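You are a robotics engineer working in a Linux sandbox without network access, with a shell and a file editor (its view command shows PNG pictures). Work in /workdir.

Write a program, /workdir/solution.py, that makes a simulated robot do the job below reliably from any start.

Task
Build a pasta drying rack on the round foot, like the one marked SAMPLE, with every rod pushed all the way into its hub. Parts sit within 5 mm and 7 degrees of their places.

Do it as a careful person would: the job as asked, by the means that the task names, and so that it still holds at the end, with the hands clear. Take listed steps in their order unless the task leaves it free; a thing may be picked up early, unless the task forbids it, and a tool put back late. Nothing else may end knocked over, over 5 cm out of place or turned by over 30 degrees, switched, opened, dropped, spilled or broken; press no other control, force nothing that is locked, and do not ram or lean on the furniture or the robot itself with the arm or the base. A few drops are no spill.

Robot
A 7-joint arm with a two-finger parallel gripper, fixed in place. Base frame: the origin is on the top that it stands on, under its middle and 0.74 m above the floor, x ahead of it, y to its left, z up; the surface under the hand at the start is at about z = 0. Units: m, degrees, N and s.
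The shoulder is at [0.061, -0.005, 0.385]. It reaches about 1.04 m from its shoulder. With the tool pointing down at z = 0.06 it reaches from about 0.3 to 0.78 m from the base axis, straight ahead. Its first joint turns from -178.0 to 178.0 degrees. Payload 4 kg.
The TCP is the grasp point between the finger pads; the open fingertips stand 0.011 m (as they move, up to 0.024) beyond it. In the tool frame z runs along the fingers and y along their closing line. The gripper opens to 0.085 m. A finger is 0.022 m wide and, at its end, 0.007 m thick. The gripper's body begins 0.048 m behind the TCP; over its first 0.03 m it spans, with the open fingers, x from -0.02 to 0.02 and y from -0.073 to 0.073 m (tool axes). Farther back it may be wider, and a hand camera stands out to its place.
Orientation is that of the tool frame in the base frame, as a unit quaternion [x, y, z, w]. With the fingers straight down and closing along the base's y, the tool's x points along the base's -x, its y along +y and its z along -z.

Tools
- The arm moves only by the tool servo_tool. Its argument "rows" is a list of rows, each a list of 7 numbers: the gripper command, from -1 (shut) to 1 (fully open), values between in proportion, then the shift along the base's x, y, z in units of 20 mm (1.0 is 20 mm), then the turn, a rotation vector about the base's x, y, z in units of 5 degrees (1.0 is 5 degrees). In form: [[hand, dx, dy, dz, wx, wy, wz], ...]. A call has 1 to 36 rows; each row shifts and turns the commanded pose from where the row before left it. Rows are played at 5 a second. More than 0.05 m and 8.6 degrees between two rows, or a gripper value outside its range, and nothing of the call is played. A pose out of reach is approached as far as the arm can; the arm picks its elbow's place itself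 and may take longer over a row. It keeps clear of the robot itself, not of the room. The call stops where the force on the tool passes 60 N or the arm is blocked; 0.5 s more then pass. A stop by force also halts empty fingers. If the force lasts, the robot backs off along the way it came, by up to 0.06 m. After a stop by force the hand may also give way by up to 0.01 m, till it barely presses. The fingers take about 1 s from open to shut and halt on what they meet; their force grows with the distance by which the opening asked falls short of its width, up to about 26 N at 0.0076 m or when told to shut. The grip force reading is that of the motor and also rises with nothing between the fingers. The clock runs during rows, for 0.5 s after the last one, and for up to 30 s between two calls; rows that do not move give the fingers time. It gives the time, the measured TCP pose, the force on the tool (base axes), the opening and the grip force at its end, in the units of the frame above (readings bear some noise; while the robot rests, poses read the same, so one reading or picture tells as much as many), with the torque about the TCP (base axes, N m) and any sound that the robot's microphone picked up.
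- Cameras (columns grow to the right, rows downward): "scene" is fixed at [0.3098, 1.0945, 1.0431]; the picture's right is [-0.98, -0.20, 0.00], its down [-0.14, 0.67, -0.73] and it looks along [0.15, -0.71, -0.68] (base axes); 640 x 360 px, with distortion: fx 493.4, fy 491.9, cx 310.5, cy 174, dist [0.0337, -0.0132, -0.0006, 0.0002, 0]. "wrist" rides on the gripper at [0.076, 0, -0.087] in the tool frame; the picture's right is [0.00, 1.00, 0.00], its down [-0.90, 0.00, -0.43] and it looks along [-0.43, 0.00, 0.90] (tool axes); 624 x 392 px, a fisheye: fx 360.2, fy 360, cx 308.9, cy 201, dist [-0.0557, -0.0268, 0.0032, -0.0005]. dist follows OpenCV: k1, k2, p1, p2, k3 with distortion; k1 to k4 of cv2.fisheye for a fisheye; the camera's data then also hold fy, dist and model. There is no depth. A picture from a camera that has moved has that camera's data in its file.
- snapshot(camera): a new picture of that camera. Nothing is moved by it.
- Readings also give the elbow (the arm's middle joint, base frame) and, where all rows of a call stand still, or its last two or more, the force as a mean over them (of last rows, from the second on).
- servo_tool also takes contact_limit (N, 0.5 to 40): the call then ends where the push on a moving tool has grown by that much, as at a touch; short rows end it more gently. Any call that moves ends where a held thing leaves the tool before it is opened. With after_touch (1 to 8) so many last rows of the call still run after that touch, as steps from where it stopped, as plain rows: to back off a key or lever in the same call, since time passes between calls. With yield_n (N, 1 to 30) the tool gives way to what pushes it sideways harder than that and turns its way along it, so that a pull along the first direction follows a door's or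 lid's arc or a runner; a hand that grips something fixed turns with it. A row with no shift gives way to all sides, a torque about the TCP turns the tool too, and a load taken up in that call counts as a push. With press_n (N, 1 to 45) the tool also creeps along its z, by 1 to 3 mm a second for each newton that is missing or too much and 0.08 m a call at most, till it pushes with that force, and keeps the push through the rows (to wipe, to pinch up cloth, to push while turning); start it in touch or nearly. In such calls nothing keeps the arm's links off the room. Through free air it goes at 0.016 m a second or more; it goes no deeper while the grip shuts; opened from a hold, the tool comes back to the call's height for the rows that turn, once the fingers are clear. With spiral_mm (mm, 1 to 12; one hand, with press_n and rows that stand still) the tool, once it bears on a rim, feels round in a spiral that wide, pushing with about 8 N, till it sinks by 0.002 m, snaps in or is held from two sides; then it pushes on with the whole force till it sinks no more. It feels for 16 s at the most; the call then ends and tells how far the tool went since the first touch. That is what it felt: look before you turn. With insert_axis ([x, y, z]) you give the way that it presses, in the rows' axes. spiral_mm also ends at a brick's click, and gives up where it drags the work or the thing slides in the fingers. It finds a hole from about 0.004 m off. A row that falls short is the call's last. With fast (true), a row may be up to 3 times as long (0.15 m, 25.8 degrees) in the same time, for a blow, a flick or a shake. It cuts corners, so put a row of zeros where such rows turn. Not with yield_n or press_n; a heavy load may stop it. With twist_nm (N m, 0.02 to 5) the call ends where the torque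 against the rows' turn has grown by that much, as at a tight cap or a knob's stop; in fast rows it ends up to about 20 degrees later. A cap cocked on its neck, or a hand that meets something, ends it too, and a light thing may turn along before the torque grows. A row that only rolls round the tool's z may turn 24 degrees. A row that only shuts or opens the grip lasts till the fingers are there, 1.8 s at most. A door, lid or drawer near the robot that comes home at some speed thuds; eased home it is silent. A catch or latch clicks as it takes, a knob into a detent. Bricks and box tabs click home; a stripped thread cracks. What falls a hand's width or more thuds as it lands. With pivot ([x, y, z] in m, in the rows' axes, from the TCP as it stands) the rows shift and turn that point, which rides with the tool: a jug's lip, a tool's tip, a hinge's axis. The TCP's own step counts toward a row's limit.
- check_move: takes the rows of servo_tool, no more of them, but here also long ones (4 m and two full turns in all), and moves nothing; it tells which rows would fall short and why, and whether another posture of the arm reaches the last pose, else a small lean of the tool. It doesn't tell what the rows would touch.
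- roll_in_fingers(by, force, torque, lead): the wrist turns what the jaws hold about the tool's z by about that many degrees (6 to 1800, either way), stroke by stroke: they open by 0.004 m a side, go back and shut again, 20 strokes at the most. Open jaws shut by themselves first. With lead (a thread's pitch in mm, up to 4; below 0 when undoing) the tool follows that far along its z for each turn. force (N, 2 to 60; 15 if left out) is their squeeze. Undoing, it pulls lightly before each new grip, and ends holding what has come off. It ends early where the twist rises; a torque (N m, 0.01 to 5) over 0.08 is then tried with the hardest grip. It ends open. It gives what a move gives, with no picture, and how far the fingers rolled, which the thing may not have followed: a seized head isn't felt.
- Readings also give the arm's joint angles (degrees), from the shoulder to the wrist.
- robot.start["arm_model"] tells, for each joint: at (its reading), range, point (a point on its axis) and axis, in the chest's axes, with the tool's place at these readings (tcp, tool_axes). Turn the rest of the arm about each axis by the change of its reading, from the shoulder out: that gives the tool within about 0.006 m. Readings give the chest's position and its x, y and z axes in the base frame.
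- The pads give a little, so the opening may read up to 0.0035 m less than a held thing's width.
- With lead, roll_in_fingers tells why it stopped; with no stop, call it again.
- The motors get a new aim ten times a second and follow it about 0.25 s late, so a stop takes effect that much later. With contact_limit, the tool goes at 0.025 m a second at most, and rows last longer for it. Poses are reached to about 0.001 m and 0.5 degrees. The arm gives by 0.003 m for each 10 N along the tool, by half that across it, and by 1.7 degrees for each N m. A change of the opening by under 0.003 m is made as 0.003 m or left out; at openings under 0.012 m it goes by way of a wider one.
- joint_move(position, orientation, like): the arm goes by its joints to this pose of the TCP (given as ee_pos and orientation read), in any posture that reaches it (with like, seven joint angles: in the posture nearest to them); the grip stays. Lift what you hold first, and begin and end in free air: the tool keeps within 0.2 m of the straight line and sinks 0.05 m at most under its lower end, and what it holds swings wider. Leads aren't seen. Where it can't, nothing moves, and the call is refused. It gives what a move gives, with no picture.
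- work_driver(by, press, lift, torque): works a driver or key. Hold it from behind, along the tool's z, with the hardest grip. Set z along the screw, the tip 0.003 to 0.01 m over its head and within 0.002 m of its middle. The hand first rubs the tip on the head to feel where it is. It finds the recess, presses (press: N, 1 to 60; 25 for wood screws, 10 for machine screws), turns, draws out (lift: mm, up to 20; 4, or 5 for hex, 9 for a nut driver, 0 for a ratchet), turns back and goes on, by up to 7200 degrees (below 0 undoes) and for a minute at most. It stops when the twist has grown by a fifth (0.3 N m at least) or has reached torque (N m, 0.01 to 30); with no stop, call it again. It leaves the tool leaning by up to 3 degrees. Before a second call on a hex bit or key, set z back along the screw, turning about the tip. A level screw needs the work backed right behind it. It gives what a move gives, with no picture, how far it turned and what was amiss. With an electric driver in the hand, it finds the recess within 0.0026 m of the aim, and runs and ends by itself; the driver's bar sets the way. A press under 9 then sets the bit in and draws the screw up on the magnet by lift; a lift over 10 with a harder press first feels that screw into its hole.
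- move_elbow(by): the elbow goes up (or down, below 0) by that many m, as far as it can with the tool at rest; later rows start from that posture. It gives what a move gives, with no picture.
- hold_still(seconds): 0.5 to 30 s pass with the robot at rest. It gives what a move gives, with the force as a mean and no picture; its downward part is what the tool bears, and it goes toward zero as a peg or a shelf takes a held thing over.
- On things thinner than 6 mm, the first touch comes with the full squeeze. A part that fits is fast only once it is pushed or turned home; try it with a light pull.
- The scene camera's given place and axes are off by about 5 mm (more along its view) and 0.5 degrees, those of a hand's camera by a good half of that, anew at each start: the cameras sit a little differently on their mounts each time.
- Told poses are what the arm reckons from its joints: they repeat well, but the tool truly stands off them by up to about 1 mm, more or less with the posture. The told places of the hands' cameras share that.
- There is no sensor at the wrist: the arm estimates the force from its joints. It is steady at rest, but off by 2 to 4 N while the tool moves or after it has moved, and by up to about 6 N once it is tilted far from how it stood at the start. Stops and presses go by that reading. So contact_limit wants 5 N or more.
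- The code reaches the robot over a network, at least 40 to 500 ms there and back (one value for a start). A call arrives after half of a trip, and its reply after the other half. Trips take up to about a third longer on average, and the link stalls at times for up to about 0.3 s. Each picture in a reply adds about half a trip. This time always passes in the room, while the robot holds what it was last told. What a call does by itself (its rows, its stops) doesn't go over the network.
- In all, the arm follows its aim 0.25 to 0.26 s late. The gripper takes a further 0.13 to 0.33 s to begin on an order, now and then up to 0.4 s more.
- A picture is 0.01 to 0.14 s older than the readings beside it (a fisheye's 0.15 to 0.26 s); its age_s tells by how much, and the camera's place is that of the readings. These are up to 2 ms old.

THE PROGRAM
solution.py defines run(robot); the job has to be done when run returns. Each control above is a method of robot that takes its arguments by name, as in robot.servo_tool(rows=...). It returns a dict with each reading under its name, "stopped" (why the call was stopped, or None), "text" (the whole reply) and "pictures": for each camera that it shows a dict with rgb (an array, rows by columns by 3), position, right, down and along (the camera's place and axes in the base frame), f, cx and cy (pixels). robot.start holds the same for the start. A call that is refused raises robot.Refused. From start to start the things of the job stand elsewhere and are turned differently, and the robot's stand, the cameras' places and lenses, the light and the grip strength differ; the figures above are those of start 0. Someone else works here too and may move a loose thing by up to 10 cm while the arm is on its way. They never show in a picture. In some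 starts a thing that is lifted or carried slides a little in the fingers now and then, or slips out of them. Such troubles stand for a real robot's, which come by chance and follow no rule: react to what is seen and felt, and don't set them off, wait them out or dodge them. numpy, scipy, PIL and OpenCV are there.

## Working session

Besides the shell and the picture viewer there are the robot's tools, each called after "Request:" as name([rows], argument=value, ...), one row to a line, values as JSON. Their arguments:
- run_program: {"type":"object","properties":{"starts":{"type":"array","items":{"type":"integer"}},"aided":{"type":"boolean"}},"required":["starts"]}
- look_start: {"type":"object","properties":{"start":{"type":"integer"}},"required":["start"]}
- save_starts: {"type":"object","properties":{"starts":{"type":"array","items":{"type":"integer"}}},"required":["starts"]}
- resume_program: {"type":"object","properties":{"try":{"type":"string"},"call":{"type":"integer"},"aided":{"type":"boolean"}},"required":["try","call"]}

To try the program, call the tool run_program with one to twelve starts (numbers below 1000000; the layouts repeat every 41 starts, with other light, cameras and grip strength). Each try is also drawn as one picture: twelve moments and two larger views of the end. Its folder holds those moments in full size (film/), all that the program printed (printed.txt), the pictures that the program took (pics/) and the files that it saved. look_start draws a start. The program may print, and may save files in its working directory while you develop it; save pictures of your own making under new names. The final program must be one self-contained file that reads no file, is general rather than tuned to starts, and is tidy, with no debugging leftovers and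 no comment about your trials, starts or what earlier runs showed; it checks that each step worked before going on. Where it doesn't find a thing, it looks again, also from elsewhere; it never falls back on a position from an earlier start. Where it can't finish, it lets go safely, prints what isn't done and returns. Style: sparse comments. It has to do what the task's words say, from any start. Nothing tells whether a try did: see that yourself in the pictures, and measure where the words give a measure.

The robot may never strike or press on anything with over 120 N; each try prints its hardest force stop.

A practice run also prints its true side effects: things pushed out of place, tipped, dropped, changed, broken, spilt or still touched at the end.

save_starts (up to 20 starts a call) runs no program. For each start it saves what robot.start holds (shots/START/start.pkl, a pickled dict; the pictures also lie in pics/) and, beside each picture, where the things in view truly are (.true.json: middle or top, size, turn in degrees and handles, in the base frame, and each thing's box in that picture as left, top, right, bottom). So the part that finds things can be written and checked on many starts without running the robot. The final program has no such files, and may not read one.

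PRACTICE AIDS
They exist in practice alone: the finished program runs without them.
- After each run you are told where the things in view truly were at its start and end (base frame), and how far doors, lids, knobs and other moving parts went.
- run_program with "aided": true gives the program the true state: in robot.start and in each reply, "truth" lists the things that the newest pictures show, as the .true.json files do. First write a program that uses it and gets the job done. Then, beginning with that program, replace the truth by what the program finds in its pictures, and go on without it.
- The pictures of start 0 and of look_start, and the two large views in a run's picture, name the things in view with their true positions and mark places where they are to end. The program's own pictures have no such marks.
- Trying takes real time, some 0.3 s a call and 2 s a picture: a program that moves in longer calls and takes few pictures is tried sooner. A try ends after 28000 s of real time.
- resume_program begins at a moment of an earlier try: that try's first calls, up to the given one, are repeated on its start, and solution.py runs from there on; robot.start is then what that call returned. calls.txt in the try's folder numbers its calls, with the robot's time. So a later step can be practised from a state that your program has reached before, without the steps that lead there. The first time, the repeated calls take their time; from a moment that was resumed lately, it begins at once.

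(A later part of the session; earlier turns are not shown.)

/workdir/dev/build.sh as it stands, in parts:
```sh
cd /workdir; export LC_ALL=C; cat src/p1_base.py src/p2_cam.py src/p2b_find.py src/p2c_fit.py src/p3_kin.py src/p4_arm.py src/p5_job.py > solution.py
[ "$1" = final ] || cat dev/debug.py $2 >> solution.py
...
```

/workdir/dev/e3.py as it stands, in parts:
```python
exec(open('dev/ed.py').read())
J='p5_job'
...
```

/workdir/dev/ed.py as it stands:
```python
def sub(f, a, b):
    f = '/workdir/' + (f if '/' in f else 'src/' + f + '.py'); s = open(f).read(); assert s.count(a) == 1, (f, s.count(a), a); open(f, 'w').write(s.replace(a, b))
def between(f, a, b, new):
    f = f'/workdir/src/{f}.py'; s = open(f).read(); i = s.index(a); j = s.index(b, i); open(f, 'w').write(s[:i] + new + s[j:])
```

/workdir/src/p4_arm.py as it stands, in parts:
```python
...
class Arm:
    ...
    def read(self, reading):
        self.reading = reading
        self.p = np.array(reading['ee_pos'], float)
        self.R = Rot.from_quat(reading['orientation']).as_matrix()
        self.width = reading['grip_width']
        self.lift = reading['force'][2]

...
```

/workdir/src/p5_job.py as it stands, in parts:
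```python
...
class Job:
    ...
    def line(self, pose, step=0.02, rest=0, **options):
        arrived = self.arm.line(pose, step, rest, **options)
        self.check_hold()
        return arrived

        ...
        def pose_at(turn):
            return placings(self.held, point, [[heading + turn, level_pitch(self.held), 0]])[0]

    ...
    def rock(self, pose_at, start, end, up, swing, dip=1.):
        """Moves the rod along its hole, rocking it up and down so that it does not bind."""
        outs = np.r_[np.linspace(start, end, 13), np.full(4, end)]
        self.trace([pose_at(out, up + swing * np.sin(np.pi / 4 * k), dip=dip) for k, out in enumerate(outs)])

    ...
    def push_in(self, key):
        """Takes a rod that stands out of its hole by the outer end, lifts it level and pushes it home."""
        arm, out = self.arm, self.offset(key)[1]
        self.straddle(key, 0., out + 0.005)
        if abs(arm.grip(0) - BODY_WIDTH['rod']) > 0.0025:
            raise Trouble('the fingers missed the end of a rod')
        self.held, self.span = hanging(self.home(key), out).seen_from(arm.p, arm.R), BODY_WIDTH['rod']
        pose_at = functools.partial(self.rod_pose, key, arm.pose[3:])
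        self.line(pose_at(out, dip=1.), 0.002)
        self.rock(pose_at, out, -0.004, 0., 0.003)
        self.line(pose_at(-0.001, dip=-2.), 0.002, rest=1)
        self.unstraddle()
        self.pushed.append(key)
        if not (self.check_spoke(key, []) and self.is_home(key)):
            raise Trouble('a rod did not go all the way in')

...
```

```bash
cd /workdir && python3 - <<'E'
exec(open('dev/ed.py').read())
sub('src/p5_job.py', """        self.line(pose_at(out, dip=1.), 0.002)
        self.rock(pose_at, out, -0.004, 0., 0.003)
""", """        self.line(pose_at(out), 0.002)
        self.rock(pose_at, out, -0.003, 0., 0., 0.)
""")
E
cat dev/build.sh; cat dev/debug.py; cat src/p3_kin.py
```

```text
cd /workdir; export LC_ALL=C; cat src/p1_base.py src/p2_cam.py src/p2b_find.py src/p2c_fit.py src/p3_kin.py src/p4_arm.py src/p5_job.py > solution.py
[ "$1" = final ] || cat dev/debug.py $2 >> solution.py
python -c "import ast;ast.parse(open('solution.py').read())"; wc -l solution.py


import pickle, time, traceback
np.set_printoptions(precision=4, suppress=True, linewidth=200)
_n = [0]; _J = [None]
_print = print; _log = open('log.txt', 'w'); _sum = []
def print(*a, **k):
    _print(*a, **k, file=_log, flush=True)
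    if a and isinstance(a[0], str) and a[0][:1] not in ' >': _sum.append(' '.join(map(str, a))[-300:])
def _fmt(a):
    if isinstance(a, Part): return f'{a.kind}{(a.p*1e3).round(1)}y{(bearing(a.axis) if a.kind=="rod" else a.yaw):.1f}' + (f' ax{a.axis.round(3)}' if abs(a.axis[1]) < 1e-2 and abs(a.axis[2]) < 0.99999 and abs(a.axis[0])>1e-4 else '')
    if isinstance(a, (float, np.floating)): return f'{a:.4f}'
    if isinstance(a, (list, tuple)): return '[' + ','.join(_fmt(x) for x in a[:3]) + ']'
    if isinstance(a, View): return f'v{getattr(a, "n", "")}'
    if callable(a): return 'f'
    return str(a)
def _wrap(cls, name, pre=False, extra=None):
    f = getattr(cls, name)
    def g(self, *a, **k):
        if pre: print(f'> {name}', *map(_fmt, a), f't={self.arm.reading["time_s"]:.0f}')
        r = f(self, *a, **k)
        if not pre or extra: print(f'  {name}', *map(_fmt, a), '->', _fmt(r), extra(self) if extra else '')
        return r
    setattr(cls, name, g)
def _look(self, f=Job.look):
    v = f(self); v.n = _n[0]; _n[0] += 1; _J[0] = self
    d = dict(v.lens); d.update(p=v.p, R=v.R, w=v.opening, mount=self.mount, q=self.arm.reading['joint angles'], truth=_T[0],
        parts=[(g, q.kind, q.p.copy(), q.R.copy()) for g in ('fixed', 'loose', 'stack', 'spokes') for q in (getattr(self, g) if g != 'spokes' else self.spokes.values())], keys=list(self.spokes), cradled=[q.cradled for q in self.loose], span=self.span, slots=[(q.p, q.R) for q in self.slots], middle=self.middle, call=_T[1], held=self.held and (self.held.kind, self.held.p.copy(), self.held.R.copy()))
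    pickle.dump(d, open(f'v{v.n}.pkl', 'wb')); return v
Job.look = _look
_T = [None, 0]
_quiet = [0]
def _hush(name):
    f = globals()[name]
    def g(*a, **k):
        _quiet[0] += 1
        try: r = f(*a, **k)
        finally: _quiet[0] -= 1
        print(f'    {name}', *map(_fmt, a), '->', _fmt(r), (r[1].axis.round(2), ((r[1].p - a[0].p) @ a[0].axis * -1e3).round(1) if name == 'fit_spoke' else '') if r[1] else '')
        return r
    globals()[name] = g
_hush('fit_spoke'); _hush('fit_fallen')
def _measure(part, views, *a, f=measure, **k):
    q, p = f(part, views, *a, **k)
    if not k.get('peg') and not _quiet[0]: print(f'      m {_fmt(views)} q{q:.2f} {_fmt(p)} d{((p.p-part.p)*1e3).round(1)}' + (' tilt %.1f' % np.degrees(np.arccos(np.clip(p.axis @ part.axis, -1, 1)))))
    return q, p
measure = _measure
def _play(self, poses, rest=0, f=Arm.play, **o):
    r = f(self, poses, rest, **o)
    if not r or o: print('    play', r, str(self.reading['stopped'])[:50], 'miss', ((self.p - poses[-1][:3]) * 1e3).round(1), 'pose', poses[-1][3:].round(1), 'F', self.reading['force'], '' if r else self.reading['joint angles'])
    return r
Arm.play = _play
for _m in ('survey', 'take_stock', 'place_foot', 'clear_site', 'add_part', 'add_rod', 'shift', 'seek', 'recover', 'check_rack', 'identify', 'press_down', 'on_rack', 'straighten', 'align', 'push_in', 'draw_out', 'put_away'):
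    if hasattr(Job, _m): _wrap(Job, _m, True)
_wrap(Job, 'tip_gap')
_wrap(Job, 'pick', False, lambda s: f'w={s.arm.width} pose={s.arm.pose.round(3)} q={s.arm.reading["joint angles"]} {_fmt(s.held)}')
_wrap(Job, 'feel', False, lambda s: f'{_fmt(s.held)} lp={level_pitch(s.held):.1f}')
_wrap(Job, 'let_go', False, lambda s: f'pose={s.arm.pose.round(3)} q={s.arm.reading["joint angles"]}')
class _Spy:
    def __init__(s, r): s.r = r
    def __getattr__(s, n):
        a = getattr(s.r, n)
        if n not in ('snapshot', 'servo_tool', 'move_elbow', 'joint_move'): return a
        def g(**k):
            o = a(**k); _T[1] += 1
            if n == 'move_elbow': print('    elbow', round(k['by'], 3), _J[0] and _J[0].arm.reading['joint angles'][:3], o['joint angles'][:3], o['stopped'])
            if n == 'snapshot': _T[0] = o.get('truth')
            return o
        return g
def run(robot, f=run):
    try: f(_Spy(robot))
    except Exception: print(traceback.format_exc()[-900:])
    print('END', _J[0].arm.reading['time_s'], 'pics', _n[0]); _print(' | '.join(_sum).replace('Setback: ', '').replace(' out of the fingers', '')[-900:])


# ---------------------------------------------------------------- reach and clearance

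SHOULDER = np.array([0.06, 0., 0.385])
UPPER_ARM, FOREARM, HAND, EASY_REACH = 0.4208, 0.3143, 0.3095, 0.46
HAND_BALLS = np.array(
    [[0, 0, -z, 0.042] for z in (0.095, 0.13, 0.165, 0.2)] + [[0, 0, -0.25, 0.062], [0, 0, -0.31, 0.065]]
    + [[-0.043, 0, -0.105, 0.025], [0.078, 0, -0.1, 0.025], [0, 0, -0.06, 0.022]]
    + [b for k in (-1, 1) for b in ([0.062, k * 0.028, -0.155, 0.027], [0, k * 0.047, -0.058, 0.025])])
MAST = [-0.052, 0.182, 0.1, -0.052, 0.182, 1.0, 0.032]
STAND = [[0.06, 0, 0.1, 0.06, 0, 0.42, 0.048]] + [[x, -0.11, 0.087, x, 0.205, 0.087, 0.02] for x in (0.109, 0.07, 0.03)]


def frames(poses):
    s = np.asarray(poses, float)
    angles = np.stack([s[..., 3], s[..., 5], -s[..., 4]], -1).reshape(-1, 3)
    return (Rot.from_euler('ZXY', angles, degrees=True).as_matrix() @ FLIP).reshape(s.shape[:-1] + (3, 3))


def angles_of(R):
    heading, roll, pitch = Rot.from_matrix(R @ FLIP).as_euler('ZXY', degrees=True)
    return np.array([heading, -pitch, roll])


def azimuth(p):
    return bearing(p[..., :3] - SHOULDER)


def poses_at(point, angles):
    poses = np.c_[np.broadcast_to(point, (len(angles), 3)), angles]
    poses[:, 3] = azimuth(poses) + wrap(poses[:, 3] - azimuth(poses))
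    return poses


def moved(poses, by):
    poses = np.array(poses, float)
    poses[..., :3] += by
    return poses


def backed(poses, distance):
    return moved(poses, -distance * frames(poses)[..., 2])


def hand_balls(opening, load=()):
    y, z = opening / 2, tip_depth(opening)
    fingers = [[0, k * (y + dy), z - dz, r] for k in (-1, 1)
               for dy, dz, r in ((0.002, 0.009, 0.011), (0.005, 0.028, 0.013), (0.014, 0.05, 0.017))]
    return np.vstack([HAND_BALLS, fingers, np.reshape(load, (-1, 4))])


def posture(poses):
    """Elbow, wrist and strain (1 is a joint's limit) with the elbow up."""
    R = frames(poses)
    x, z = R[..., 0], R[..., 2]
    wrist = poses[:, :3] - HAND * z
    v = wrist - SHOULDER
    out, span = unit(v * [1, 1, 0]), np.linalg.norm(v, axis=1)
    bent = np.arccos(np.clip((span ** 2 - UPPER_ARM ** 2 - FOREARM ** 2) / (2 * UPPER_ARM * FOREARM), -1, 1))
    lift = np.arctan2(flat(v), v[:, 2]) - np.arctan2(FOREARM * np.sin(bent), UPPER_ARM + FOREARM * np.cos(bent))
    elbow = SHOULDER + UPPER_ARM * (np.sin(lift)[:, None] * out + np.cos(lift)[:, None] * UP)
    fore = unit(wrist - elbow)
    nod = np.degrees(np.arctan2(dot(z, np.cross(np.cross(UP, out), fore)), dot(z, fore)))
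    kink = np.degrees(np.arccos(np.clip(dot(z, fore), -1, 1)))
    turn = poses[:, 3] - azimuth(poses)
    twist = turn + wrap(np.degrees(np.arctan2(dot(np.cross(x, fore), z), dot(x, fore))) - turn)
    # The wrist may pass through its straight position only within the plane of the arm.
    nod = np.where((np.abs(dot(z, np.cross(UP, out))) < 0.05) & (nod > -30), np.maximum(nod, 9), nod)
    strain = np.max([(span - 0.66) / 0.068, (0.31 - span) / 0.052, (28 - nod) / 20, (kink - 95) / 18, (np.abs(twist) - 130) / 60,
                     (0.17 - flat(v)) / 0.06, (8 - np.degrees(lift)) / 20, 0 * span], 0)
    return elbow, wrist, strain


def segment_gaps(points, bars):
    a, d = bars[:, :3], bars[:, 3:6] - bars[:, :3]
    length = dot(d, d) + 1e-12
    along = points @ d.T - dot(a, d)
    t = np.clip(along / length, 0, 1)
    square = dot(points, points)[..., None] - 2 * points @ a.T + dot(a, a) - 2 * t * along + t * t * length
    return np.sqrt(np.maximum(square, 0)) - bars[:, 6]


class Room:
    """Obstacles: bars (end, end, radius) and upright drums (x, y, radius, bottom, top)."""

    def __init__(self, bars=(), drums=()):
        self.bars = np.array([MAST] + list(bars) + STAND, float)
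        self.drums = np.array([[0, 0, 9., -1., 0.]] + list(drums), float)

    def gaps(self, balls, bars=slice(None)):
        p, d = balls[..., :3], self.drums
        side = flat(p[..., None, :2] - d[:, :2]) - d[:, 2]
        over = np.maximum(d[:, 3] - p[..., 2:], p[..., 2:] - d[:, 4])
        drums = np.hypot(np.maximum(side, 0), np.maximum(over, 0)) + np.minimum(np.maximum(side, over), 0)
        return np.minimum(drums.min(-1), segment_gaps(p, self.bars[bars]).min(-1)) - balls[..., 3]

    def check(self, poses, balls):
        """Clearance and strain of each pose."""
        elbow, wrist, strain = posture(poses)
        hand = poses[:, None, :3] + balls[:, :3] @ frames(poses).transpose(0, 2, 1)
        hand = np.dstack([hand, np.broadcast_to(balls[:, 3], hand.shape[:2])])
        t = np.array([0, 0.25, 0.5, 0.75])[:, None]
        arm = np.hstack([elbow[:, None] + t * (end - elbow)[:, None] for end in (wrist, SHOULDER)])
        arm = np.dstack([arm, np.full(arm.shape[:2], 0.052)])
        return np.minimum(self.gaps(hand).min(1), self.gaps(arm, slice(-len(STAND))).min(1)), strain

    def cost(self, poses, balls):
        gap, strain = self.check(poses, balls)
        cost = 2 * strain ** 2 + 3 * np.clip(1 - gap / 0.035, 0, 1) ** 2
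        return np.where((gap > 0.006) & (strain < 1), cost, np.inf)

    def route(self, start, goal, balls):
        """Legs of poses from start to goal that stay in reach and clear of everything."""
        ends = np.array([start, goal])
        end_gap, end_strain = self.check(ends, balls)
        a, b = polar(ends)
        rng, n = np.random.default_rng(0), 1500
        vias = np.tile([a, a, b, b], (n, 1, 1))
        wild = rng.choice([0, 0.5, 1, 2], (n, 2, 1))
        vias[:, 1:3, :2] += wild * rng.normal(size=(n, 2, 2)) * [8, 0.05]
        vias[:, 1:3, 2] += rng.random((n, 2)) ** 0.7 * np.maximum(0.52 - vias[:, 1:3, 2], 0)
        vias[::2, 1:3, 2] = rng.uniform(max(a[2], b[2]), max(a[2], b[2], 0.52), (n // 2, 1))
        vias[:, 1:3, 3:] += (wild > 0.7) * rng.random((n, 2, 1)) * ([b - a, a - b] * np.ones(6))[:, 3:]
        vias[:, 1:3, 5] *= rng.choice([0, 1], (n, 2))
        vias[0] = a, a, b, b
        order = np.argsort(steps(vias[:, :-1], vias[:, 1:]).sum(1), kind='stable')
        for margin, tries in ((0.04, 500), (0.025, n), (0.01, n)):
            for way in vias[order[:tries]]:
                legs = [cartesian(np.linspace(u, v, int(2 * k) + 2))
                        for u, v, k in zip(way, way[1:], steps(way[:-1], way[1:])) if k > 0]
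                path = np.vstack([ends[:1]] + legs)
                away = np.linalg.norm(path[:, None, :3] - ends[:, :3], axis=2)
                need = np.minimum(margin, (end_gap + 0.1 * away).min(1)) - 0.004
                limit = np.maximum(0.97, (end_strain + 0.05 - 2 * away).max(1))
                if np.all(posture(path)[2] < limit) and np.all(self.check(path, balls)[0] > need):
                    return [leg[1:] for leg in legs]
        raise NoWay('found no free way for the arm')


def polar(poses):
    az = azimuth(poses)
    return np.c_[az, flat(poses[:, :3] - SHOULDER), poses[:, 2], poses[:, 3] - az, poses[:, 4:]]


def cartesian(s):
    p = SHOULDER + toward(s[:, 0]) * s[:, 1:2]
    return np.c_[p[:, :2], s[:, 2], s[:, 3] + s[:, 0], s[:, 4:]]


def steps(u, v):
    """Rows needed between polar poses."""
    d = v - u
    arc = np.radians(d[..., 0]) * np.maximum(u[..., 1], v[..., 1])
    shift = np.sqrt(arc ** 2 + d[..., 1] ** 2 + d[..., 2] ** 2)
    turn = np.sqrt((np.abs(d[..., 3]) + np.abs(d[..., 0]) / 2) ** 2 + d[..., 4] ** 2 + d[..., 5] ** 2)
    return np.hypot(shift / 0.04, np.maximum(turn, np.abs(d[..., 0] + d[..., 3])) / 7.5)


def obstacles(parts):
    """Bars and drums that stand for the parts."""
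    bars, drums = [], []
    for part in parts:
        x, y, z = part.p
        if part.kind == 'rod':
            bars.append([*part.point(-0.076), *part.point(0.076), RADIUS['rod']])
        elif part.kind == 'cradle':
            bars += [[*part.point(s) - 0.095 * part.R[:, 0], *part.point(s) + 0.095 * part.R[:, 0], 0.008] for s in (-0.05, 0.05)]
        elif part.kind == 'sample':
            drums += [[x, y, 0.085, 0, 0.05], [x, y, 0.03, 0, 0.36], [x, y, 0.175, 0.18, 0.315]]
        elif part.axis[2] < 0.9:
            bars.append([*part.point(0.01), *part.point(HEIGHT[part.kind]), RADIUS[part.kind] + 0.004])
        else:
            drums.append([x, y, RADIUS[part.kind], z, z + HEIGHT[part.kind]])
            if part.kind in PEG_TURN:
                drums.append([x, y, 0.011, z, z + HEIGHT[part.kind] + PEG_H])
    return bars, drums


# ---------------------------------------------------------------- grasps

PITCHES, ROLLS = np.arange(-45, 46, 7.5), np.arange(-40, 41, 10)
ROCKING = ((0.0004, 0.0017), (0.0002, 0.0025), (-0.0012, 0.0025), (0.0018, 0.0025))
BODY_WIDTH = {'post': 0.0276, 'hub': 0.055, 'knob': 0.0315, 'rod': 0.012}
HOVER, SIGHT = 0.07, (-0.022, 0.058)


def by_peg(part):
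    return part.upright and part.kind in PEG_TURN


def grip_width(part):
    return 0.016 if by_peg(part) else BODY_WIDTH[part.kind]


def gape(width):
    """The opening with which the fingers go around something that wide."""
    return width + min(0.02, 1.2 * width)


def grasp_angles(part):
    if by_peg(part):
        return grid(part.yaw + PEG_TURN[part.kind] + np.arange(4) * 90, PITCHES, [0])
    if part.upright:
        return grid(azimuth(part.p) + np.arange(0, 360, 30), np.r_[PITCHES, 52.5, 60], [0])
    headings = bearing(part.axis) + np.array([0, 180])
    if part.kind == 'rod':
        return grid(headings, PITCHES[1:-1], [-20, -10, 0, 10, 20]) if part.cradled else grid(headings, PITCHES, [-5, 0, 5])
    angles = grid(headings, np.arange(-60, 61, 7.5), [0])
    slant = np.abs(frames(poses_at(part.p, angles))[..., 2] @ part.axis)
    return angles[slant < (0.8 if part.kind == 'post' else 1)]


def grasps(part, angles):
    """Poses that take a standing part by its peg, if it has one, and else by its body."""
    pitch, roll = np.radians(angles[:, 1:2]), np.radians(angles[:, 2:])
    steep = np.cos(pitch) * np.cos(roll)
    corner = 0.011 * np.abs(np.sin(pitch)) * np.cos(roll) + 0.02 * np.abs(np.sin(roll))
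    point, inset = part.middle, 0.011 + 0 * pitch
    if by_peg(part):
        point = part.point(HEIGHT[part.kind]) + (0.0015 + corner + 0.011 * steep) * UP
    elif part.kind == 'rod':
        point = part.point(0.02 * np.sign(toward(angles[:, 0]) @ part.axis)[:, None])
        inset = np.minimum(((0.0125 if part.cradled else 0.0048) - corner) / steep, 0.0104)
    elif not part.upright:
        inset = np.minimum((RADIUS[part.kind] - 0.003 - corner) / steep, 0.008)
    return backed(poses_at(point, angles), tip_depth(grip_width(part)) - inset)


def in_hand(part, pose, p, R):
    """A part in the tool's frame, once the fingers have shut on it and squared it."""
    if part.upright:
        held = Part.standing(part.kind, part.p, pose[3] - PEG_TURN.get(part.kind, 0))
    else:
        sense = np.sign(toward(pose[3]) @ part.axis)
        tilt = np.degrees(np.arccos(part.axis[2] * (sense if part.kind == 'rod' else 1)))
        held = Part.lying(part.kind, part.p, pose[3] + 180 * (sense < 0 and part.kind != 'rod'), tilt)
        held.p = part.middle - MIDDLE[part.kind] * held.axis
    held = held.seen_from(p, R)
    held.p[1] = 0
    return held


def placings(held, point, angles):
    """Poses that put the held part's origin at the point."""
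    poses = poses_at(point, angles)
    return moved(poses, -frames(poses) @ held.p)


def level_pitch(held):
    """The pitch at which a held rod is level, or any other held part upright."""
    x, _, z = held.axis
    return np.degrees(np.arctan2(z, x) if held.kind == 'rod' else np.arctan2(x, -z))


def resting_pitch(held):
    """The pitch for setting a held part down, and its tilt then: upright if the hand can, else lying."""
    pitch = level_pitch(held)
    if held.kind == 'rod':
        return pitch, 90
    return (pitch, 0) if abs(pitch) < 66 else (pitch - 90 * np.sign(pitch), 90)


def set_poses(held, spot, headings):
    pitch, tilt = resting_pitch(held)
    height = Part.resting(held.kind, spot, 0, tilt).middle[2]
    return placings(Part(held.kind, held.middle), at(spot, height), grid(headings, [pitch], [0]))


def lean_cost(poses):
    return (poses[:, 4] ** 2 + poses[:, 5] ** 2) / 900


def seat_on(below, kind):
    return Part.standing(kind, below.p + HEIGHT[below.kind] * UP, below.yaw + PEG_TURN[below.kind])


def spoke(hub, hole):
    """The place of a rod that is all the way in a hole; its axis points at the hub."""
    direction = hub.yaw + 90 * hole
    return Part.lying('rod', hub.p + HOLE_Z * UP + (HOLE_END + ROD_HALF) * toward(direction), direction + 180)


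def entry_costs(rod, leans, room):
    """The cost of putting a rod into its place with each pitch and roll."""
    poses = grasps(rod, np.c_[np.full(len(leans), bearing(rod.axis)), leans])
    way = [poses, moved(poses, -0.034 * rod.axis), moved(poses, -SIGHT[0] * rod.axis + SIGHT[1] * UP), backed(poses, HOVER)]
    cost = room.cost(np.vstack(way), hand_balls(gape(BODY_WIDTH['rod']))).reshape(len(way), -1)
    return cost.max(0) + leans[:, 1] ** 2 / 1500
```

```bash
cd /workdir && cat src/p2_cam.py src/p2b_find.py src/p2c_fit.py
```

```text
# ---------------------------------------------------------------- pictures

def tip_depth(opening):
    return np.interp(opening, [0.015, 0.026, 0.04, 0.056, 0.085], [0.0244, 0.0239, 0.0225, 0.0197, 0.011])


def sample(image, uv):
    flat_uv = uv.reshape(-1, 2).astype(np.float32)
    maps = np.pad(flat_uv, ((0, 512 - len(flat_uv) % 512), (0, 0))).reshape(-1, 512, 2)
    out = cv2.remap(image, maps, None, cv2.INTER_LINEAR, borderMode=cv2.BORDER_REPLICATE)
    return out.reshape((-1,) + image.shape[2:])[:len(flat_uv)].reshape(uv.shape[:-1] + image.shape[2:])


def lens_frame(picture):
    return np.asarray(picture['position'], float), np.array([picture[k] for k in ('right', 'down', 'along')], float)


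class View:
    """A picture of the wrist camera with the hand's pose at that moment."""

    def __init__(self, picture, p, R, opening, mount):
        self.lens, self.p, self.R, self.opening = picture, p, R, opening
        self.rgb = np.asarray(picture['rgb'], np.float32)
        self.smooth = cv2.GaussianBlur(self.rgb, (0, 0), 0.7)
        red, green, blue = np.log(self.smooth + 15).transpose(2, 0, 1)
        table = (2 * green - red - blue > 0.15) & (red < green + 0.02) & (self.smooth[..., 1] > 50)
        tint = red - green - (np.median((red - green)[table]) if table.mean() > 0.03 else -0.13)
        glare = (self.smooth[..., 0] - max(np.percentile(self.smooth[..., 0], 99.8), 215) + 24) / 14
        self.wood = np.clip(np.maximum((tint - 0.09) / 0.07, glare), 0, 1)
        self.table = np.float32(table) * (1 - self.wood)
        self.walnut = self.wood * (self.smooth[..., 1] < 0.7 * np.median(self.smooth[..., 1][table | ~table.any()]))
        self.inland = cv2.distanceTransform(np.uint8(self.wood > 0.5), cv2.DIST_L2, 3)
        self.hidden = None
        self.remount(mount)

    def remount(self, mount):
        """Applies the camera's offset (m) and turn (degrees) from its told place."""
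        eye, told = lens_frame(self.lens)
        self.eye = eye + mount[:3] @ told
        self.axes = spin(mount[3:]) @ told

    def pixels(self, points):
        q, c = (points - self.eye) @ self.axes.T, self.lens
        r = flat(q) + 1e-12
        t = np.minimum(np.arctan2(r, q[..., 2]), 1.3)
        s = t * np.polyval(np.r_[np.ravel(c['dist'])[3::-1], 1], t * t) / r
        return np.stack([c['f'] * q[..., 0] * s + c['cx'], c['fy'] * q[..., 1] * s + c['cy']], -1)

    def hide(self, bars):
        """Leaves out of the picture what these bars (end, end, radius) cover."""
        self.hidden = np.zeros(self.wood.shape, np.float32)
        for bar in bars:
            points = np.linspace(bar[:3], bar[3:6], 40)
            for (u, v), distance in zip(self.pixels(points), np.linalg.norm(points - self.eye, axis=1)):
                cv2.circle(self.hidden, (int(u), int(v)), int(self.lens['f'] * (bar[6] + 0.003) / distance), 1., -1)

    def sees(self, points, uv):
        """Which points are in the picture and neither hidden nor behind the fingers."""
        size = np.array(self.rgb.shape[1::-1])
        seen = np.all((uv > 3) & (uv < size - 4), -1) & (flat(uv - size / 2) < 0.53 * size[0])
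        if self.hidden is not None:
            seen &= sample(self.hidden, uv) < 0.5
        eye, ray = (self.eye - self.p) @ self.R, (points - self.eye) @ self.R
        half, tip = self.opening / 2, tip_depth(self.opening) + 0.002
        for x in (0.013, 0.004, -0.004, -0.013):
            t = (x - eye[0]) / np.minimum(ray[..., 0], -1e-6)
            y, z = np.abs(eye[1] + t * ray[..., 1]), eye[2] + t * ray[..., 2]
            outer = half + 0.011 + np.maximum(tip - 0.028 - z, 0) * 1.5
            inner = half - 0.002 - np.maximum(tip - 0.042 - z, 0) * 1.5
            seen &= ~((t < 1) & (z < tip) & (y > inner) & (y < outer))
        return seen

    def read(self, image, points):
        """The image's values at the points, and which of them can be seen."""
        uv = self.pixels(points)
        return sample(image, uv), self.sees(points, uv)


# ---------------------------------------------------------------- finding things

def silhouette(kind):
    """Points (angle from the camera's side, radius, height) on the outline of a standing part."""
    if kind == 'sample':
        column = [(a, 0.028, z) for a in (-90, 90) for z in (0.18, 0.22, 0.26, 0.3)]
        shaft = [(a, SHAFT_R, z) for a in (-90, 90) for z in (0.1, 0.13, 0.15)]
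        return np.r_[silhouette('foot'), column, shaft]
    r, h = RADIUS[kind], HEIGHT[kind]
    top = {'knob': 0.032, 'foot': 0.021}.get(kind, h)
    ring = [(a, r, 0. if abs(a) < 90 else top) for a in range(-165, 180, 30)]
    if kind == 'post':
        return np.array(ring + [(a, SHAFT_R, z) for a in (-90, 90) for z in (0.04, 0.06, 0.08, 0.1, 0.12)])
    return np.array(ring + [(a, r, top / 2) for a in (-90, 90)])


def likeness(kind, views, spots):
    """How well wood inside and table outside the outline fit a part standing at each spot."""
    angle, r, z = silhouette(kind).T
    total, weight, solid = np.zeros(len(spots)), np.full(len(spots), 0.1), np.ones(len(spots))
    for view in views:
        to_eye = view.eye - spots
        distance = np.linalg.norm(to_eye, axis=1)
        out = toward(bearing(to_eye)[:, None] + angle)
        blur = out * (0.002 + 0.008 * distance[:, None, None])
        rim = spots[:, None] + out * r[:, None] + z[:, None] * UP
        core = spots[:, None] + np.linspace(0.01, z.max(), 8)[:, None] * UP
        wood, seen = view.read(view.wood, core)
        solid = np.minimum(solid, 1 - ((1 - wood) * seen).mean(1))
        share, means = to_eye[:, 2] / distance * seen.mean(1), []
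        for points in (rim - 0.7 * blur, rim + blur):
            wood, seen = view.read(view.wood, points)
            means.append((wood * seen).sum(1) / np.maximum(seen.sum(1), 1))
            share = share * seen.mean(1)
        total += share * means[0] ** 3 * (1 - means[1])
        weight += share
    return total / weight * solid ** 3


def table_spots(step):
    spots = grid(np.arange(-0.5, 1.1, step), np.arange(-0.9, 1.0, step), [0])
    return spots[(flat(spots - SHOULDER) < 1.02) & (flat(spots - SHOULDER) > 0.1)]


def find_standing(kind, views, count=1, taken=(), around=None):
    """The best places (score, spot) for a kind of part, away from the taken (spot, radius)."""
    size = RADIUS.get(kind, 0.082)
    step = 0.004 if size < 0.05 else 0.006
    spots = table_spots(step)
    if around is not None:
        spots = spots[flat(spots - around[0]) < around[1]]
    for spot, radius in taken:
        spots = spots[flat(spots - spot) > radius + size - 0.008]
    votes = np.zeros(len(spots))
    for view in views:
        inland, seen = view.read(view.inland, spots + 0.02 * UP)
        inland = inland * np.linalg.norm(spots - view.eye, axis=1) / view.lens['f'] / size
        votes += seen * np.where((inland > 0.3) & (inland < 2.2), 1, -0.9)
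    spots, found = spots[votes > 0], []
    scores = likeness(kind, views, spots) if len(spots) else []
    while len(found) < count and len(spots):
        close = spots[np.argmax(scores)] + grid(*[np.linspace(-step, step, 9)] * 2, [0])
        fine = likeness(kind, views, close)
        found.append((fine.max(), close[fine > fine.max() - 0.01].mean(0)))
        keep = flat(spots - found[-1][1]) > 2 * size - 0.008
        spots, scores = spots[keep], scores[keep]
    return found


def share_of(views, name, points):
    """The mean of one of the views' masks at each point, over the views that show it."""
    values, seen = np.array([view.read(getattr(view, name), points) for view in views]).swapaxes(0, 1)
    return (values * seen).sum(0) / np.maximum(seen.sum(0), 1)


def find_sample(views):
    """The best place (score, spot) for a foot that has dark hubs above it."""
    column = np.linspace(0.18, 0.31, 12)[:, None] * UP
    found = [(score * min(share_of(views, 'walnut', spot + column).mean() / 0.12, 1), spot)
             for score, spot in find_standing('sample', views, 4, around=(SHOULDER, 0.8))]
    return max(found, key=lambda f: f[0], default=(0, None))


def plan_view(views, z, origin, shape, step):
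    """The brightness of the plane at height z as seen from above, and where it was seen."""
    points = np.dstack([*(np.mgrid[:shape[0], :shape[1]] * step + np.reshape(origin[:2], (2, 1, 1))), np.full(shape, z)])
    total, weight = np.zeros(shape), np.full(shape, 1e-9)
    for view in views:
        red, seen = view.read(view.smooth[..., 0] * (0.5 + 0.5 * view.wood), points)
        w = seen * ((view.eye[2] - z) / dot(points - view.eye, points - view.eye)) ** 3
        total += w * red
        weight += w
    return np.float32(total / weight), weight > 1e-6


def best_matches(picture, pattern, size, step, count, apart):
    """Best places (score, row and column, angle) of a pattern(along, across) turned any way."""
    half = int(size / step)
    u = np.moveaxis(np.mgrid[-half:half + 1, -half:half + 1] * step, 0, -1)
    angles, scores = np.arange(0, 180, 3), []
    for a in angles:
        wanted, mask = pattern(u @ toward(a)[:2], u @ toward(a + 90)[:2])
        mask = np.float32(mask / mask.sum())
        wanted = np.float32(wanted - (wanted * mask).sum()) * mask
        match, mean, square = (cv2.filter2D(p, -1, k) for p, k in ((picture, wanted), (picture, mask), (picture ** 2, mask)))
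        scores.append(match / np.sqrt((square - mean ** 2 + 200) * (wanted ** 2).sum() / mask.max()))
    turn, scores, found = np.argmax(scores, 0), np.max(scores, 0), []
    for _ in range(count):
        i = np.unravel_index(scores.argmax(), scores.shape)
        found.append((scores[i], np.array(i), angles[turn[i]]))
        cv2.circle(scores, (int(i[1]), int(i[0])), int(apart / step), -1., -1)
    return found


def cradle_pattern(along, across):
    rods = (np.abs(wrap(across - SLOT_GAP / 2, SLOT_GAP)) < 0.0065) & (np.abs(across) < 0.09) & (np.abs(along) < ROD_HALF)
    rails = (np.abs(np.abs(along) - 0.05) < 0.008) & (np.abs(across) < 0.1)
    return np.maximum(rods, 0.6 * rails), (np.abs(along) < 0.095) & (np.abs(across) < 0.125)


def find_cradles(views):
    """The two best places (score, middle, direction of the rods) of full cradles."""
    origin, step = np.array([-0.35, -0.85, CRADLE_Z]), 0.003
    picture, _ = plan_view(views, CRADLE_Z, origin, (450, 570), step)
    found = best_matches(picture, cradle_pattern, 0.16, step, 2, 0.16)
    return [(score, origin + np.r_[i, 0] * step, angle) for score, i, angle in found]


def stray_wood(kind, views):
    """Middles of the patches of wood on the table that could be such a part, likeliest first."""
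    step = 0.003
    points = np.dstack([*(np.mgrid[-120:360, -290:320] * step), np.full((480, 610), RADIUS[kind])])
    wood, table = (share_of(views, name, points) for name in ('wood', 'table'))
    labels, _ = ndimage.label(ndimage.binary_opening(wood > 0.8))
    area, found = 2 * RADIUS[kind] * HEIGHT.get(kind, 2 * ROD_HALF) / step ** 2, []
    for label, count in enumerate(np.bincount(labels.ravel())):
        if label and area / 8 < count < 4 * area:
            patch = labels == label
            around = table[ndimage.binary_dilation(patch, iterations=6) & ~patch].mean()
            found.append((around * min(count / area, area / count) ** 0.5, at(points[patch].mean(0), 0)))
    return [spot for score, spot in sorted(found, key=lambda f: -f[0]) if score > 0.15]


# ---------------------------------------------------------------- measuring things

def outline(kind, eye):
    """Points and tangents of the edges that a turned part shows to an eye, in its own frame."""
    r, z = np.array(PROFILE[kind]).T
    normal = unit(np.c_[np.diff(z), -np.diff(r)])
    level = normal[:, 0] * r[:-1] - normal[:, 1] * (eye[2] - z[:-1])
    points, tangents = [], []
    for j in range(1, len(r) - 1):
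        out = toward(np.linspace(0, 360, int(24 + 900 * r[j]), endpoint=False))
        below, above = (normal[k, 0] * (out @ eye) > level[k] for k in (j - 1, j))
        keep = (below != above) | (below & (normal[j - 1] @ normal[j] < (0.8 if kind == 'rod' else 0.3)))
        points.append(out[keep] * r[j] + z[j] * UP)
        tangents.append(np.cross(UP, out[keep]))
        if abs(level[j]) < normal[j, 0] * flat(eye):
            t = np.linspace(0, 1, int((z[j + 1] - z[j]) / 0.003) + 3)[1:-1, None]
            graze = np.degrees(np.arccos(level[j] / normal[j, 0] / flat(eye)))
            for out in toward(bearing(eye) + np.array([-graze, graze])):
                a, b = out * r[j] + z[j] * UP, out * r[j + 1] + z[j + 1] * UP
                points.append(a + t * (b - a))
                tangents.append(unit(b - a) + 0 * t)
    points, tangents = np.vstack(points), np.vstack(tangents)
    ray = points[:, None] + unit(eye - points)[:, None] * np.geomspace(0.003, 0.18, 40)[:, None]
    peg = PEG_H * (kind in PEG_TURN)
    solid = np.interp(ray[..., 2], z[1:] + np.arange(len(z) - 1) * 1e-9, r[1:], left=0)
    solid = np.maximum(solid, 0.011 * ((ray[..., 2] > z[-1]) & (ray[..., 2] < z[-1] + peg)))
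    keep = np.all(flat(ray) > solid - 0.0004, 1)
    return points[keep], tangents[keep]


def peg_outline(kind, eye):
    base, t = HEIGHT[kind] * UP, np.linspace(-0.75, 0.75, 7)[:, None]
    points, tangents = [], []
    for out in toward(PEG_TURN[kind] + np.arange(4) * 90.):
        side = np.cross(UP, out)
        for z in (PEG_H, 0.)[:1 + int(out @ eye > 0.025)]:
            points.append(base + z * UP + PEG_HALF * (out + t * side))
            tangents.append(side + 0 * t)
        if max(out @ eye, side @ eye) > 0.025:
            points.append(base + PEG_HALF * (out + side) + (1 + t[1::2]) * PEG_H / 2 * UP)
            tangents.append(UP + 0 * t[1::2])
    return np.vstack(points), np.vstack(tangents)


def contrast(view, points, tangents, offsets):
    """Colour change across edges at the given offsets (px), with their pixels and normals."""
    uv = view.pixels(points)
    along = unit(view.pixels(points + 1e-4 * tangents) - uv + 1e-12)
    normal = along[:, ::-1] * [1, -1]
    spots = uv[:, None] + offsets[:, None] * normal[:, None]
    step = sum(k * sample(view.smooth, spots + (k * 0.6 * normal + j * along)[:, None]) for k in (-1, 1) for j in (-1, 0, 1))
    return np.linalg.norm(step, axis=-1) / 3.6, uv, normal


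def peg_turn(kind, views, p, R=np.eye(3)):
    """The turn about its own axis at which a part's peg fits the pictures best."""
    angles, scores = np.arange(0, 90, 2.), []
    for turned in R @ spin(angles[:, None] * UP):
        total = []
        for view in views:
            points, tangents = peg_outline(kind, (view.eye - p) @ turned)
            edge = contrast(view, p + points @ turned.T, tangents @ turned.T, np.array([-0.8, 0, 0.8]))[0]
            total.append(np.sqrt(edge.max(1)).mean())
        scores.append(np.mean(total))
    return angles[np.argmax(scores)]


def fit(kind, views, place, spread, widths=(10, 6, 3, 2, 1.5, 1.5), peg=False, start=0., upto=np.inf):
    """Fits place(x) -> (position, rotation) to the part's edges; x has the given spread about 0.

    Returns x, and for the worst view the share of the edges that lie where they should.
    """
    spread = np.asarray(spread, float)
    x = start + 0 * spread
    for width in widths:
        offsets = np.arange(-width, width + 0.1, 0.5)
        found, (p, R) = [], place(x)
        for view in views:
            eye = (view.eye - p) @ R
            points, tangents = map(np.vstack, zip(*[part(kind, eye) for part in (outline, peg_outline)[:1 + peg]]))
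            seen = view.sees(p + points @ R.T, view.pixels(p + points @ R.T)) & (points[:, 2] < upto)
            if seen.sum() < 12:
                return x, 0.
            edge, uv, normal = contrast(view, p + points[seen] @ R.T, tangents[seen] @ R.T, offsets)
            left, middle, right = edge[:, :-2], edge[:, 1:-1], edge[:, 2:]
            peak = offsets[1:-1] + 0.25 * (left - right) / np.minimum(left - 2 * middle + right, -1e-6)
            merit = np.sqrt(middle) * ((middle > left) & (middle >= right)) * np.exp(-(offsets[1:-1] / width) ** 2)
            best = np.arange(len(uv)), merit.argmax(1)
            trust = np.clip((middle[best] - 2.5) / 6, 0, 1) * (merit[best] > 0)
            found.append((points[seen], uv + normal * np.clip(peak[best], -width, width)[:, None], normal, trust))

        def misses(x):
            p, R = place(x)
            return np.concatenate([dot(v.pixels(p + f[0] @ R.T) - f[1], f[2]) for v, f in zip(views, found)])

        miss, trust = misses(x), np.concatenate([f[3] for f in found])
        slope = np.array([misses(x + d) - miss for d in np.diag(spread * 0.01)]).T * 100
        change = np.zeros(len(x))
        for scale in np.maximum(np.array([0.7, 0.35, 0.2, 0.2]) * width, 0.5):
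            weight = trust / (1 + ((miss + slope @ change) / scale) ** 2) ** 2 / scale ** 2 / 6
            change = -np.linalg.solve(slope.T * weight @ slope + np.eye(len(x)), slope.T * weight @ miss + x / spread)
        x = x + change * spread
    good = np.split((np.abs(misses(x)) < 1.2) & (trust > 0.2), np.cumsum([len(f[3]) for f in found])[:-1])
    return x, min(g.mean() for g in good)


def measure(part, views, shift, turn, axes=np.eye(3), pivot=None, starts=((0, 0, 0),), **options):
    """(quality, part) after fitting, with the spreads of shift and turn given in the axes."""
    pivot = part.p if pivot is None else pivot

    def place(x):
        turned = spin(axes @ x[3:])
        return pivot + axes @ x[:3] + turned @ (part.p - pivot), turned @ part.R

    best = 0., part
    for start in starts:
        x, quality = fit(part.kind, views, place, np.r_[shift, turn] + 1e-7, start=np.pad(start, (0, 6 - len(start))), **options)
        if quality > best[0] + 0.05:
            best = quality, Part(part.kind, *place(x))
        if quality > 0.75:
            break
    return best


def end_shift(rod, views, way, reach=0.012):
    """By how much the rod must slide that way for its ends to fit the edges best."""
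    shifts = np.arange(-reach, reach, 0.0002)
    total, count = 0 * shifts, 0 * shifts + 2
    for view in views:
        points, tangents = outline('rod', (view.eye - rod.p) @ rod.R)
        ends = (np.abs(tangents[:, 2]) < 0.9) & (points[:, 2] * (way @ rod.axis) > 0)
        points = (rod.p + shifts[:, None, None] * way + points[ends] @ rod.R.T).reshape(-1, 3)
        edge, uv, _ = contrast(view, points, np.tile(tangents[ends] @ rod.R.T, (len(shifts), 1)), np.zeros(1))
        seen = view.sees(points, uv).reshape(len(shifts), -1)
        total += (np.log(edge + 2).reshape(seen.shape) * seen).sum(1)
        count += seen.sum(1)
    return shifts[np.argmax(total / count * (1 - 0.2 * np.abs(shifts) / reach) - np.abs(shifts))]


def fit_standing(kind, views, p):
    """(quality, part) for a part that stands upright near p."""
    quality, part = measure(Part(kind, p), views, [0.01, 0.01, 0], [0, 0, 0])
    if kind in PEG_TURN and quality > 0.4:
        part = Part.standing(kind, part.p, peg_turn(kind, views, part.p))
        part = measure(part, views, [0.003, 0.003, 0], [0, 0, 5], widths=(2.5, 2, 1.5, 1.5), peg=True)[1]
    return quality, part


def fallen_guesses(kind, view, spot, count=4):
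    """The likeliest ways for a part to rest near the spot, going by the edges in one view."""
    spots = spot + grid(*[np.arange(-0.14, 0.14, 0.004)] * 2, [0])
    spots = spots[view.read(view.wood, spots + RADIUS[kind] * UP)[0] > 0.5]
    step = {'rod': 3, 'post': 5}.get(kind, 15)
    ways = [(turn, tilt) for tilt in RESTING_TILTS[kind] for turn in range(0, (180 if kind == 'rod' else 360) if tilt % 180 else 1, step)]
    scores = np.zeros((len(ways), len(spots)))
    for score, way in zip(scores, ways if len(spots) else ()):
        part = Part.resting(kind, np.zeros(3), *way)
        edge, along = (a @ part.R.T for a in outline(kind, (view.eye - spot - part.p) @ part.R))
        edge, along = (a[np.linspace(0, len(a) - 1, 44).astype(int)] for a in (edge + part.p, along))
        across = 0.0025 * unit(np.cross(along, view.eye - spot - edge))
        ends = PROFILE[kind][0][1] + 0.003, PROFILE[kind][-1][1] - 0.003 + PEG_H * (kind in PEG_TURN)
        wood, seen = view.read(view.wood, spots[:, None] + part.point(np.linspace(*ends, 14)[:, None]))
        solid = (1 - ((1 - wood) * seen).mean(1)) ** 6 * (seen.mean(1) > 0.25)
        keep = solid > 0.3
        if keep.any():
            (a, seen_a), (b, seen_b) = (view.read(view.smooth, spots[keep, None] + edge + k * across) for k in (-1, 1))
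            seen = seen_a & seen_b
            score[keep] = solid[keep] * (np.tanh(np.linalg.norm(a - b, axis=-1) / 45) * seen).sum(1) / (seen.sum(1) + 15)
    guesses, (turns, tilts) = [], np.array(ways).T
    while len(guesses) < count and scores.max(initial=0) > 0.15:
        i, j = np.unravel_index(scores.argmax(), scores.shape)
        guesses.append(Part.resting(kind, spots[j], *ways[i]))
        alike = (tilts == tilts[i]) & (np.abs(wrap(turns - turns[i], 180 if kind == 'rod' else 360)) < 25)
        scores[np.ix_(alike, flat(spots - spots[j]) < 0.02)] = 0
    return guesses


def fit_fallen(kind, views, spot):
    """(quality, part) for a part that rests near the spot in any way, on the table or on other things."""
    found = [(0., None)]
    for view in views:
        for guess in fallen_guesses(kind, view, spot):
            ray, slopes = view.eye - guess.middle, (0, 10, -10) if kind in ('rod', 'post') else (0,)
            axes = Part.lying(kind, guess.p, guess.yaw - 90).R
            for rise, slope in grid([0, 0.012, 0.024], slopes):
                turned = spin(slope * axes[:, 0]) @ guess.R
                part = Part(kind, guess.middle + ray * rise / ray[2] - MIDDLE[kind] * turned[:, 2], turned)
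                quality, part = measure(part, views, [0.008] * 3, [8, 8, 0], part.R, part.middle)
                if kind in PEG_TURN:
                    quality -= 0.2 * (1 - share_of(views, 'wood', part.point(HEIGHT[kind] + 0.008)[None])[0])
                if part.middle[2] > RADIUS[kind] * (kind != 'foot') - 0.008 and (kind == 'rod' or share_of(views, 'wood', part.middle[None])[0]):
                    found.append((quality, part))
    return max(found, key=lambda f: f[0])


def hanging(home, out, swing=0.):
    """A rod in its hole. The farther it stands out of it, the more it droops."""
    mouth, turned = home.point(NOSE), spin(swing * UP) @ spin(-DROOP / (1 - 50 * out) * home.R[:, 0])
    return Part('rod', mouth + turned @ (home.point(-out) - mouth), turned @ home.R)


def fit_spoke(home, views):
    """(quality, rod) for the rod in a hole."""
    mouth, starts = home.point(NOSE), [(0, 0, 0, 0, swing) for swing in (0, 3.5, -3.5)]
    views = [view for view in views if view.read(view.wood, hanging(home, 0).point(np.array([[-0.07], [-0.09]])))[1].all()]
    found = [measure(hanging(home, out), views, [0.001, 0.0005, 0.004], [0.7, 4, 0], home.R, mouth, starts, upto=-0.03)
             for out in (0, 0.006, 0.011) if views]
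    quality, rod = max(found, key=lambda f: f[0] - 8 * abs((f[1].p - home.p) @ home.axis), default=(0., home))
    swing = bearing(mouth - rod.point(-ROD_HALF)) - bearing(home.axis)
    rod = hanging(home, 0, swing)
    return quality, hanging(home, end_shift(rod, views, -rod.axis - 0.4 * UP), swing)


def fit_mount(views, foot):
    """The camera's offset from its told place, from several views of the foot."""
    def place(x):
        for view in views:
            view.remount(x[2:])
        return foot.p + [x[0], x[1], 0], foot.R

    x, quality = fit('foot', views, place, [0.01, 0.01] + [0.003] * 3 + [0.3] * 3, (14, 10, 6, 3, 2, 1.5, 1.5))
    place(x)
    return quality, x[2:]
```

```bash
cd /workdir && bash dev/build.sh
```

```text
1885 solution.py
```

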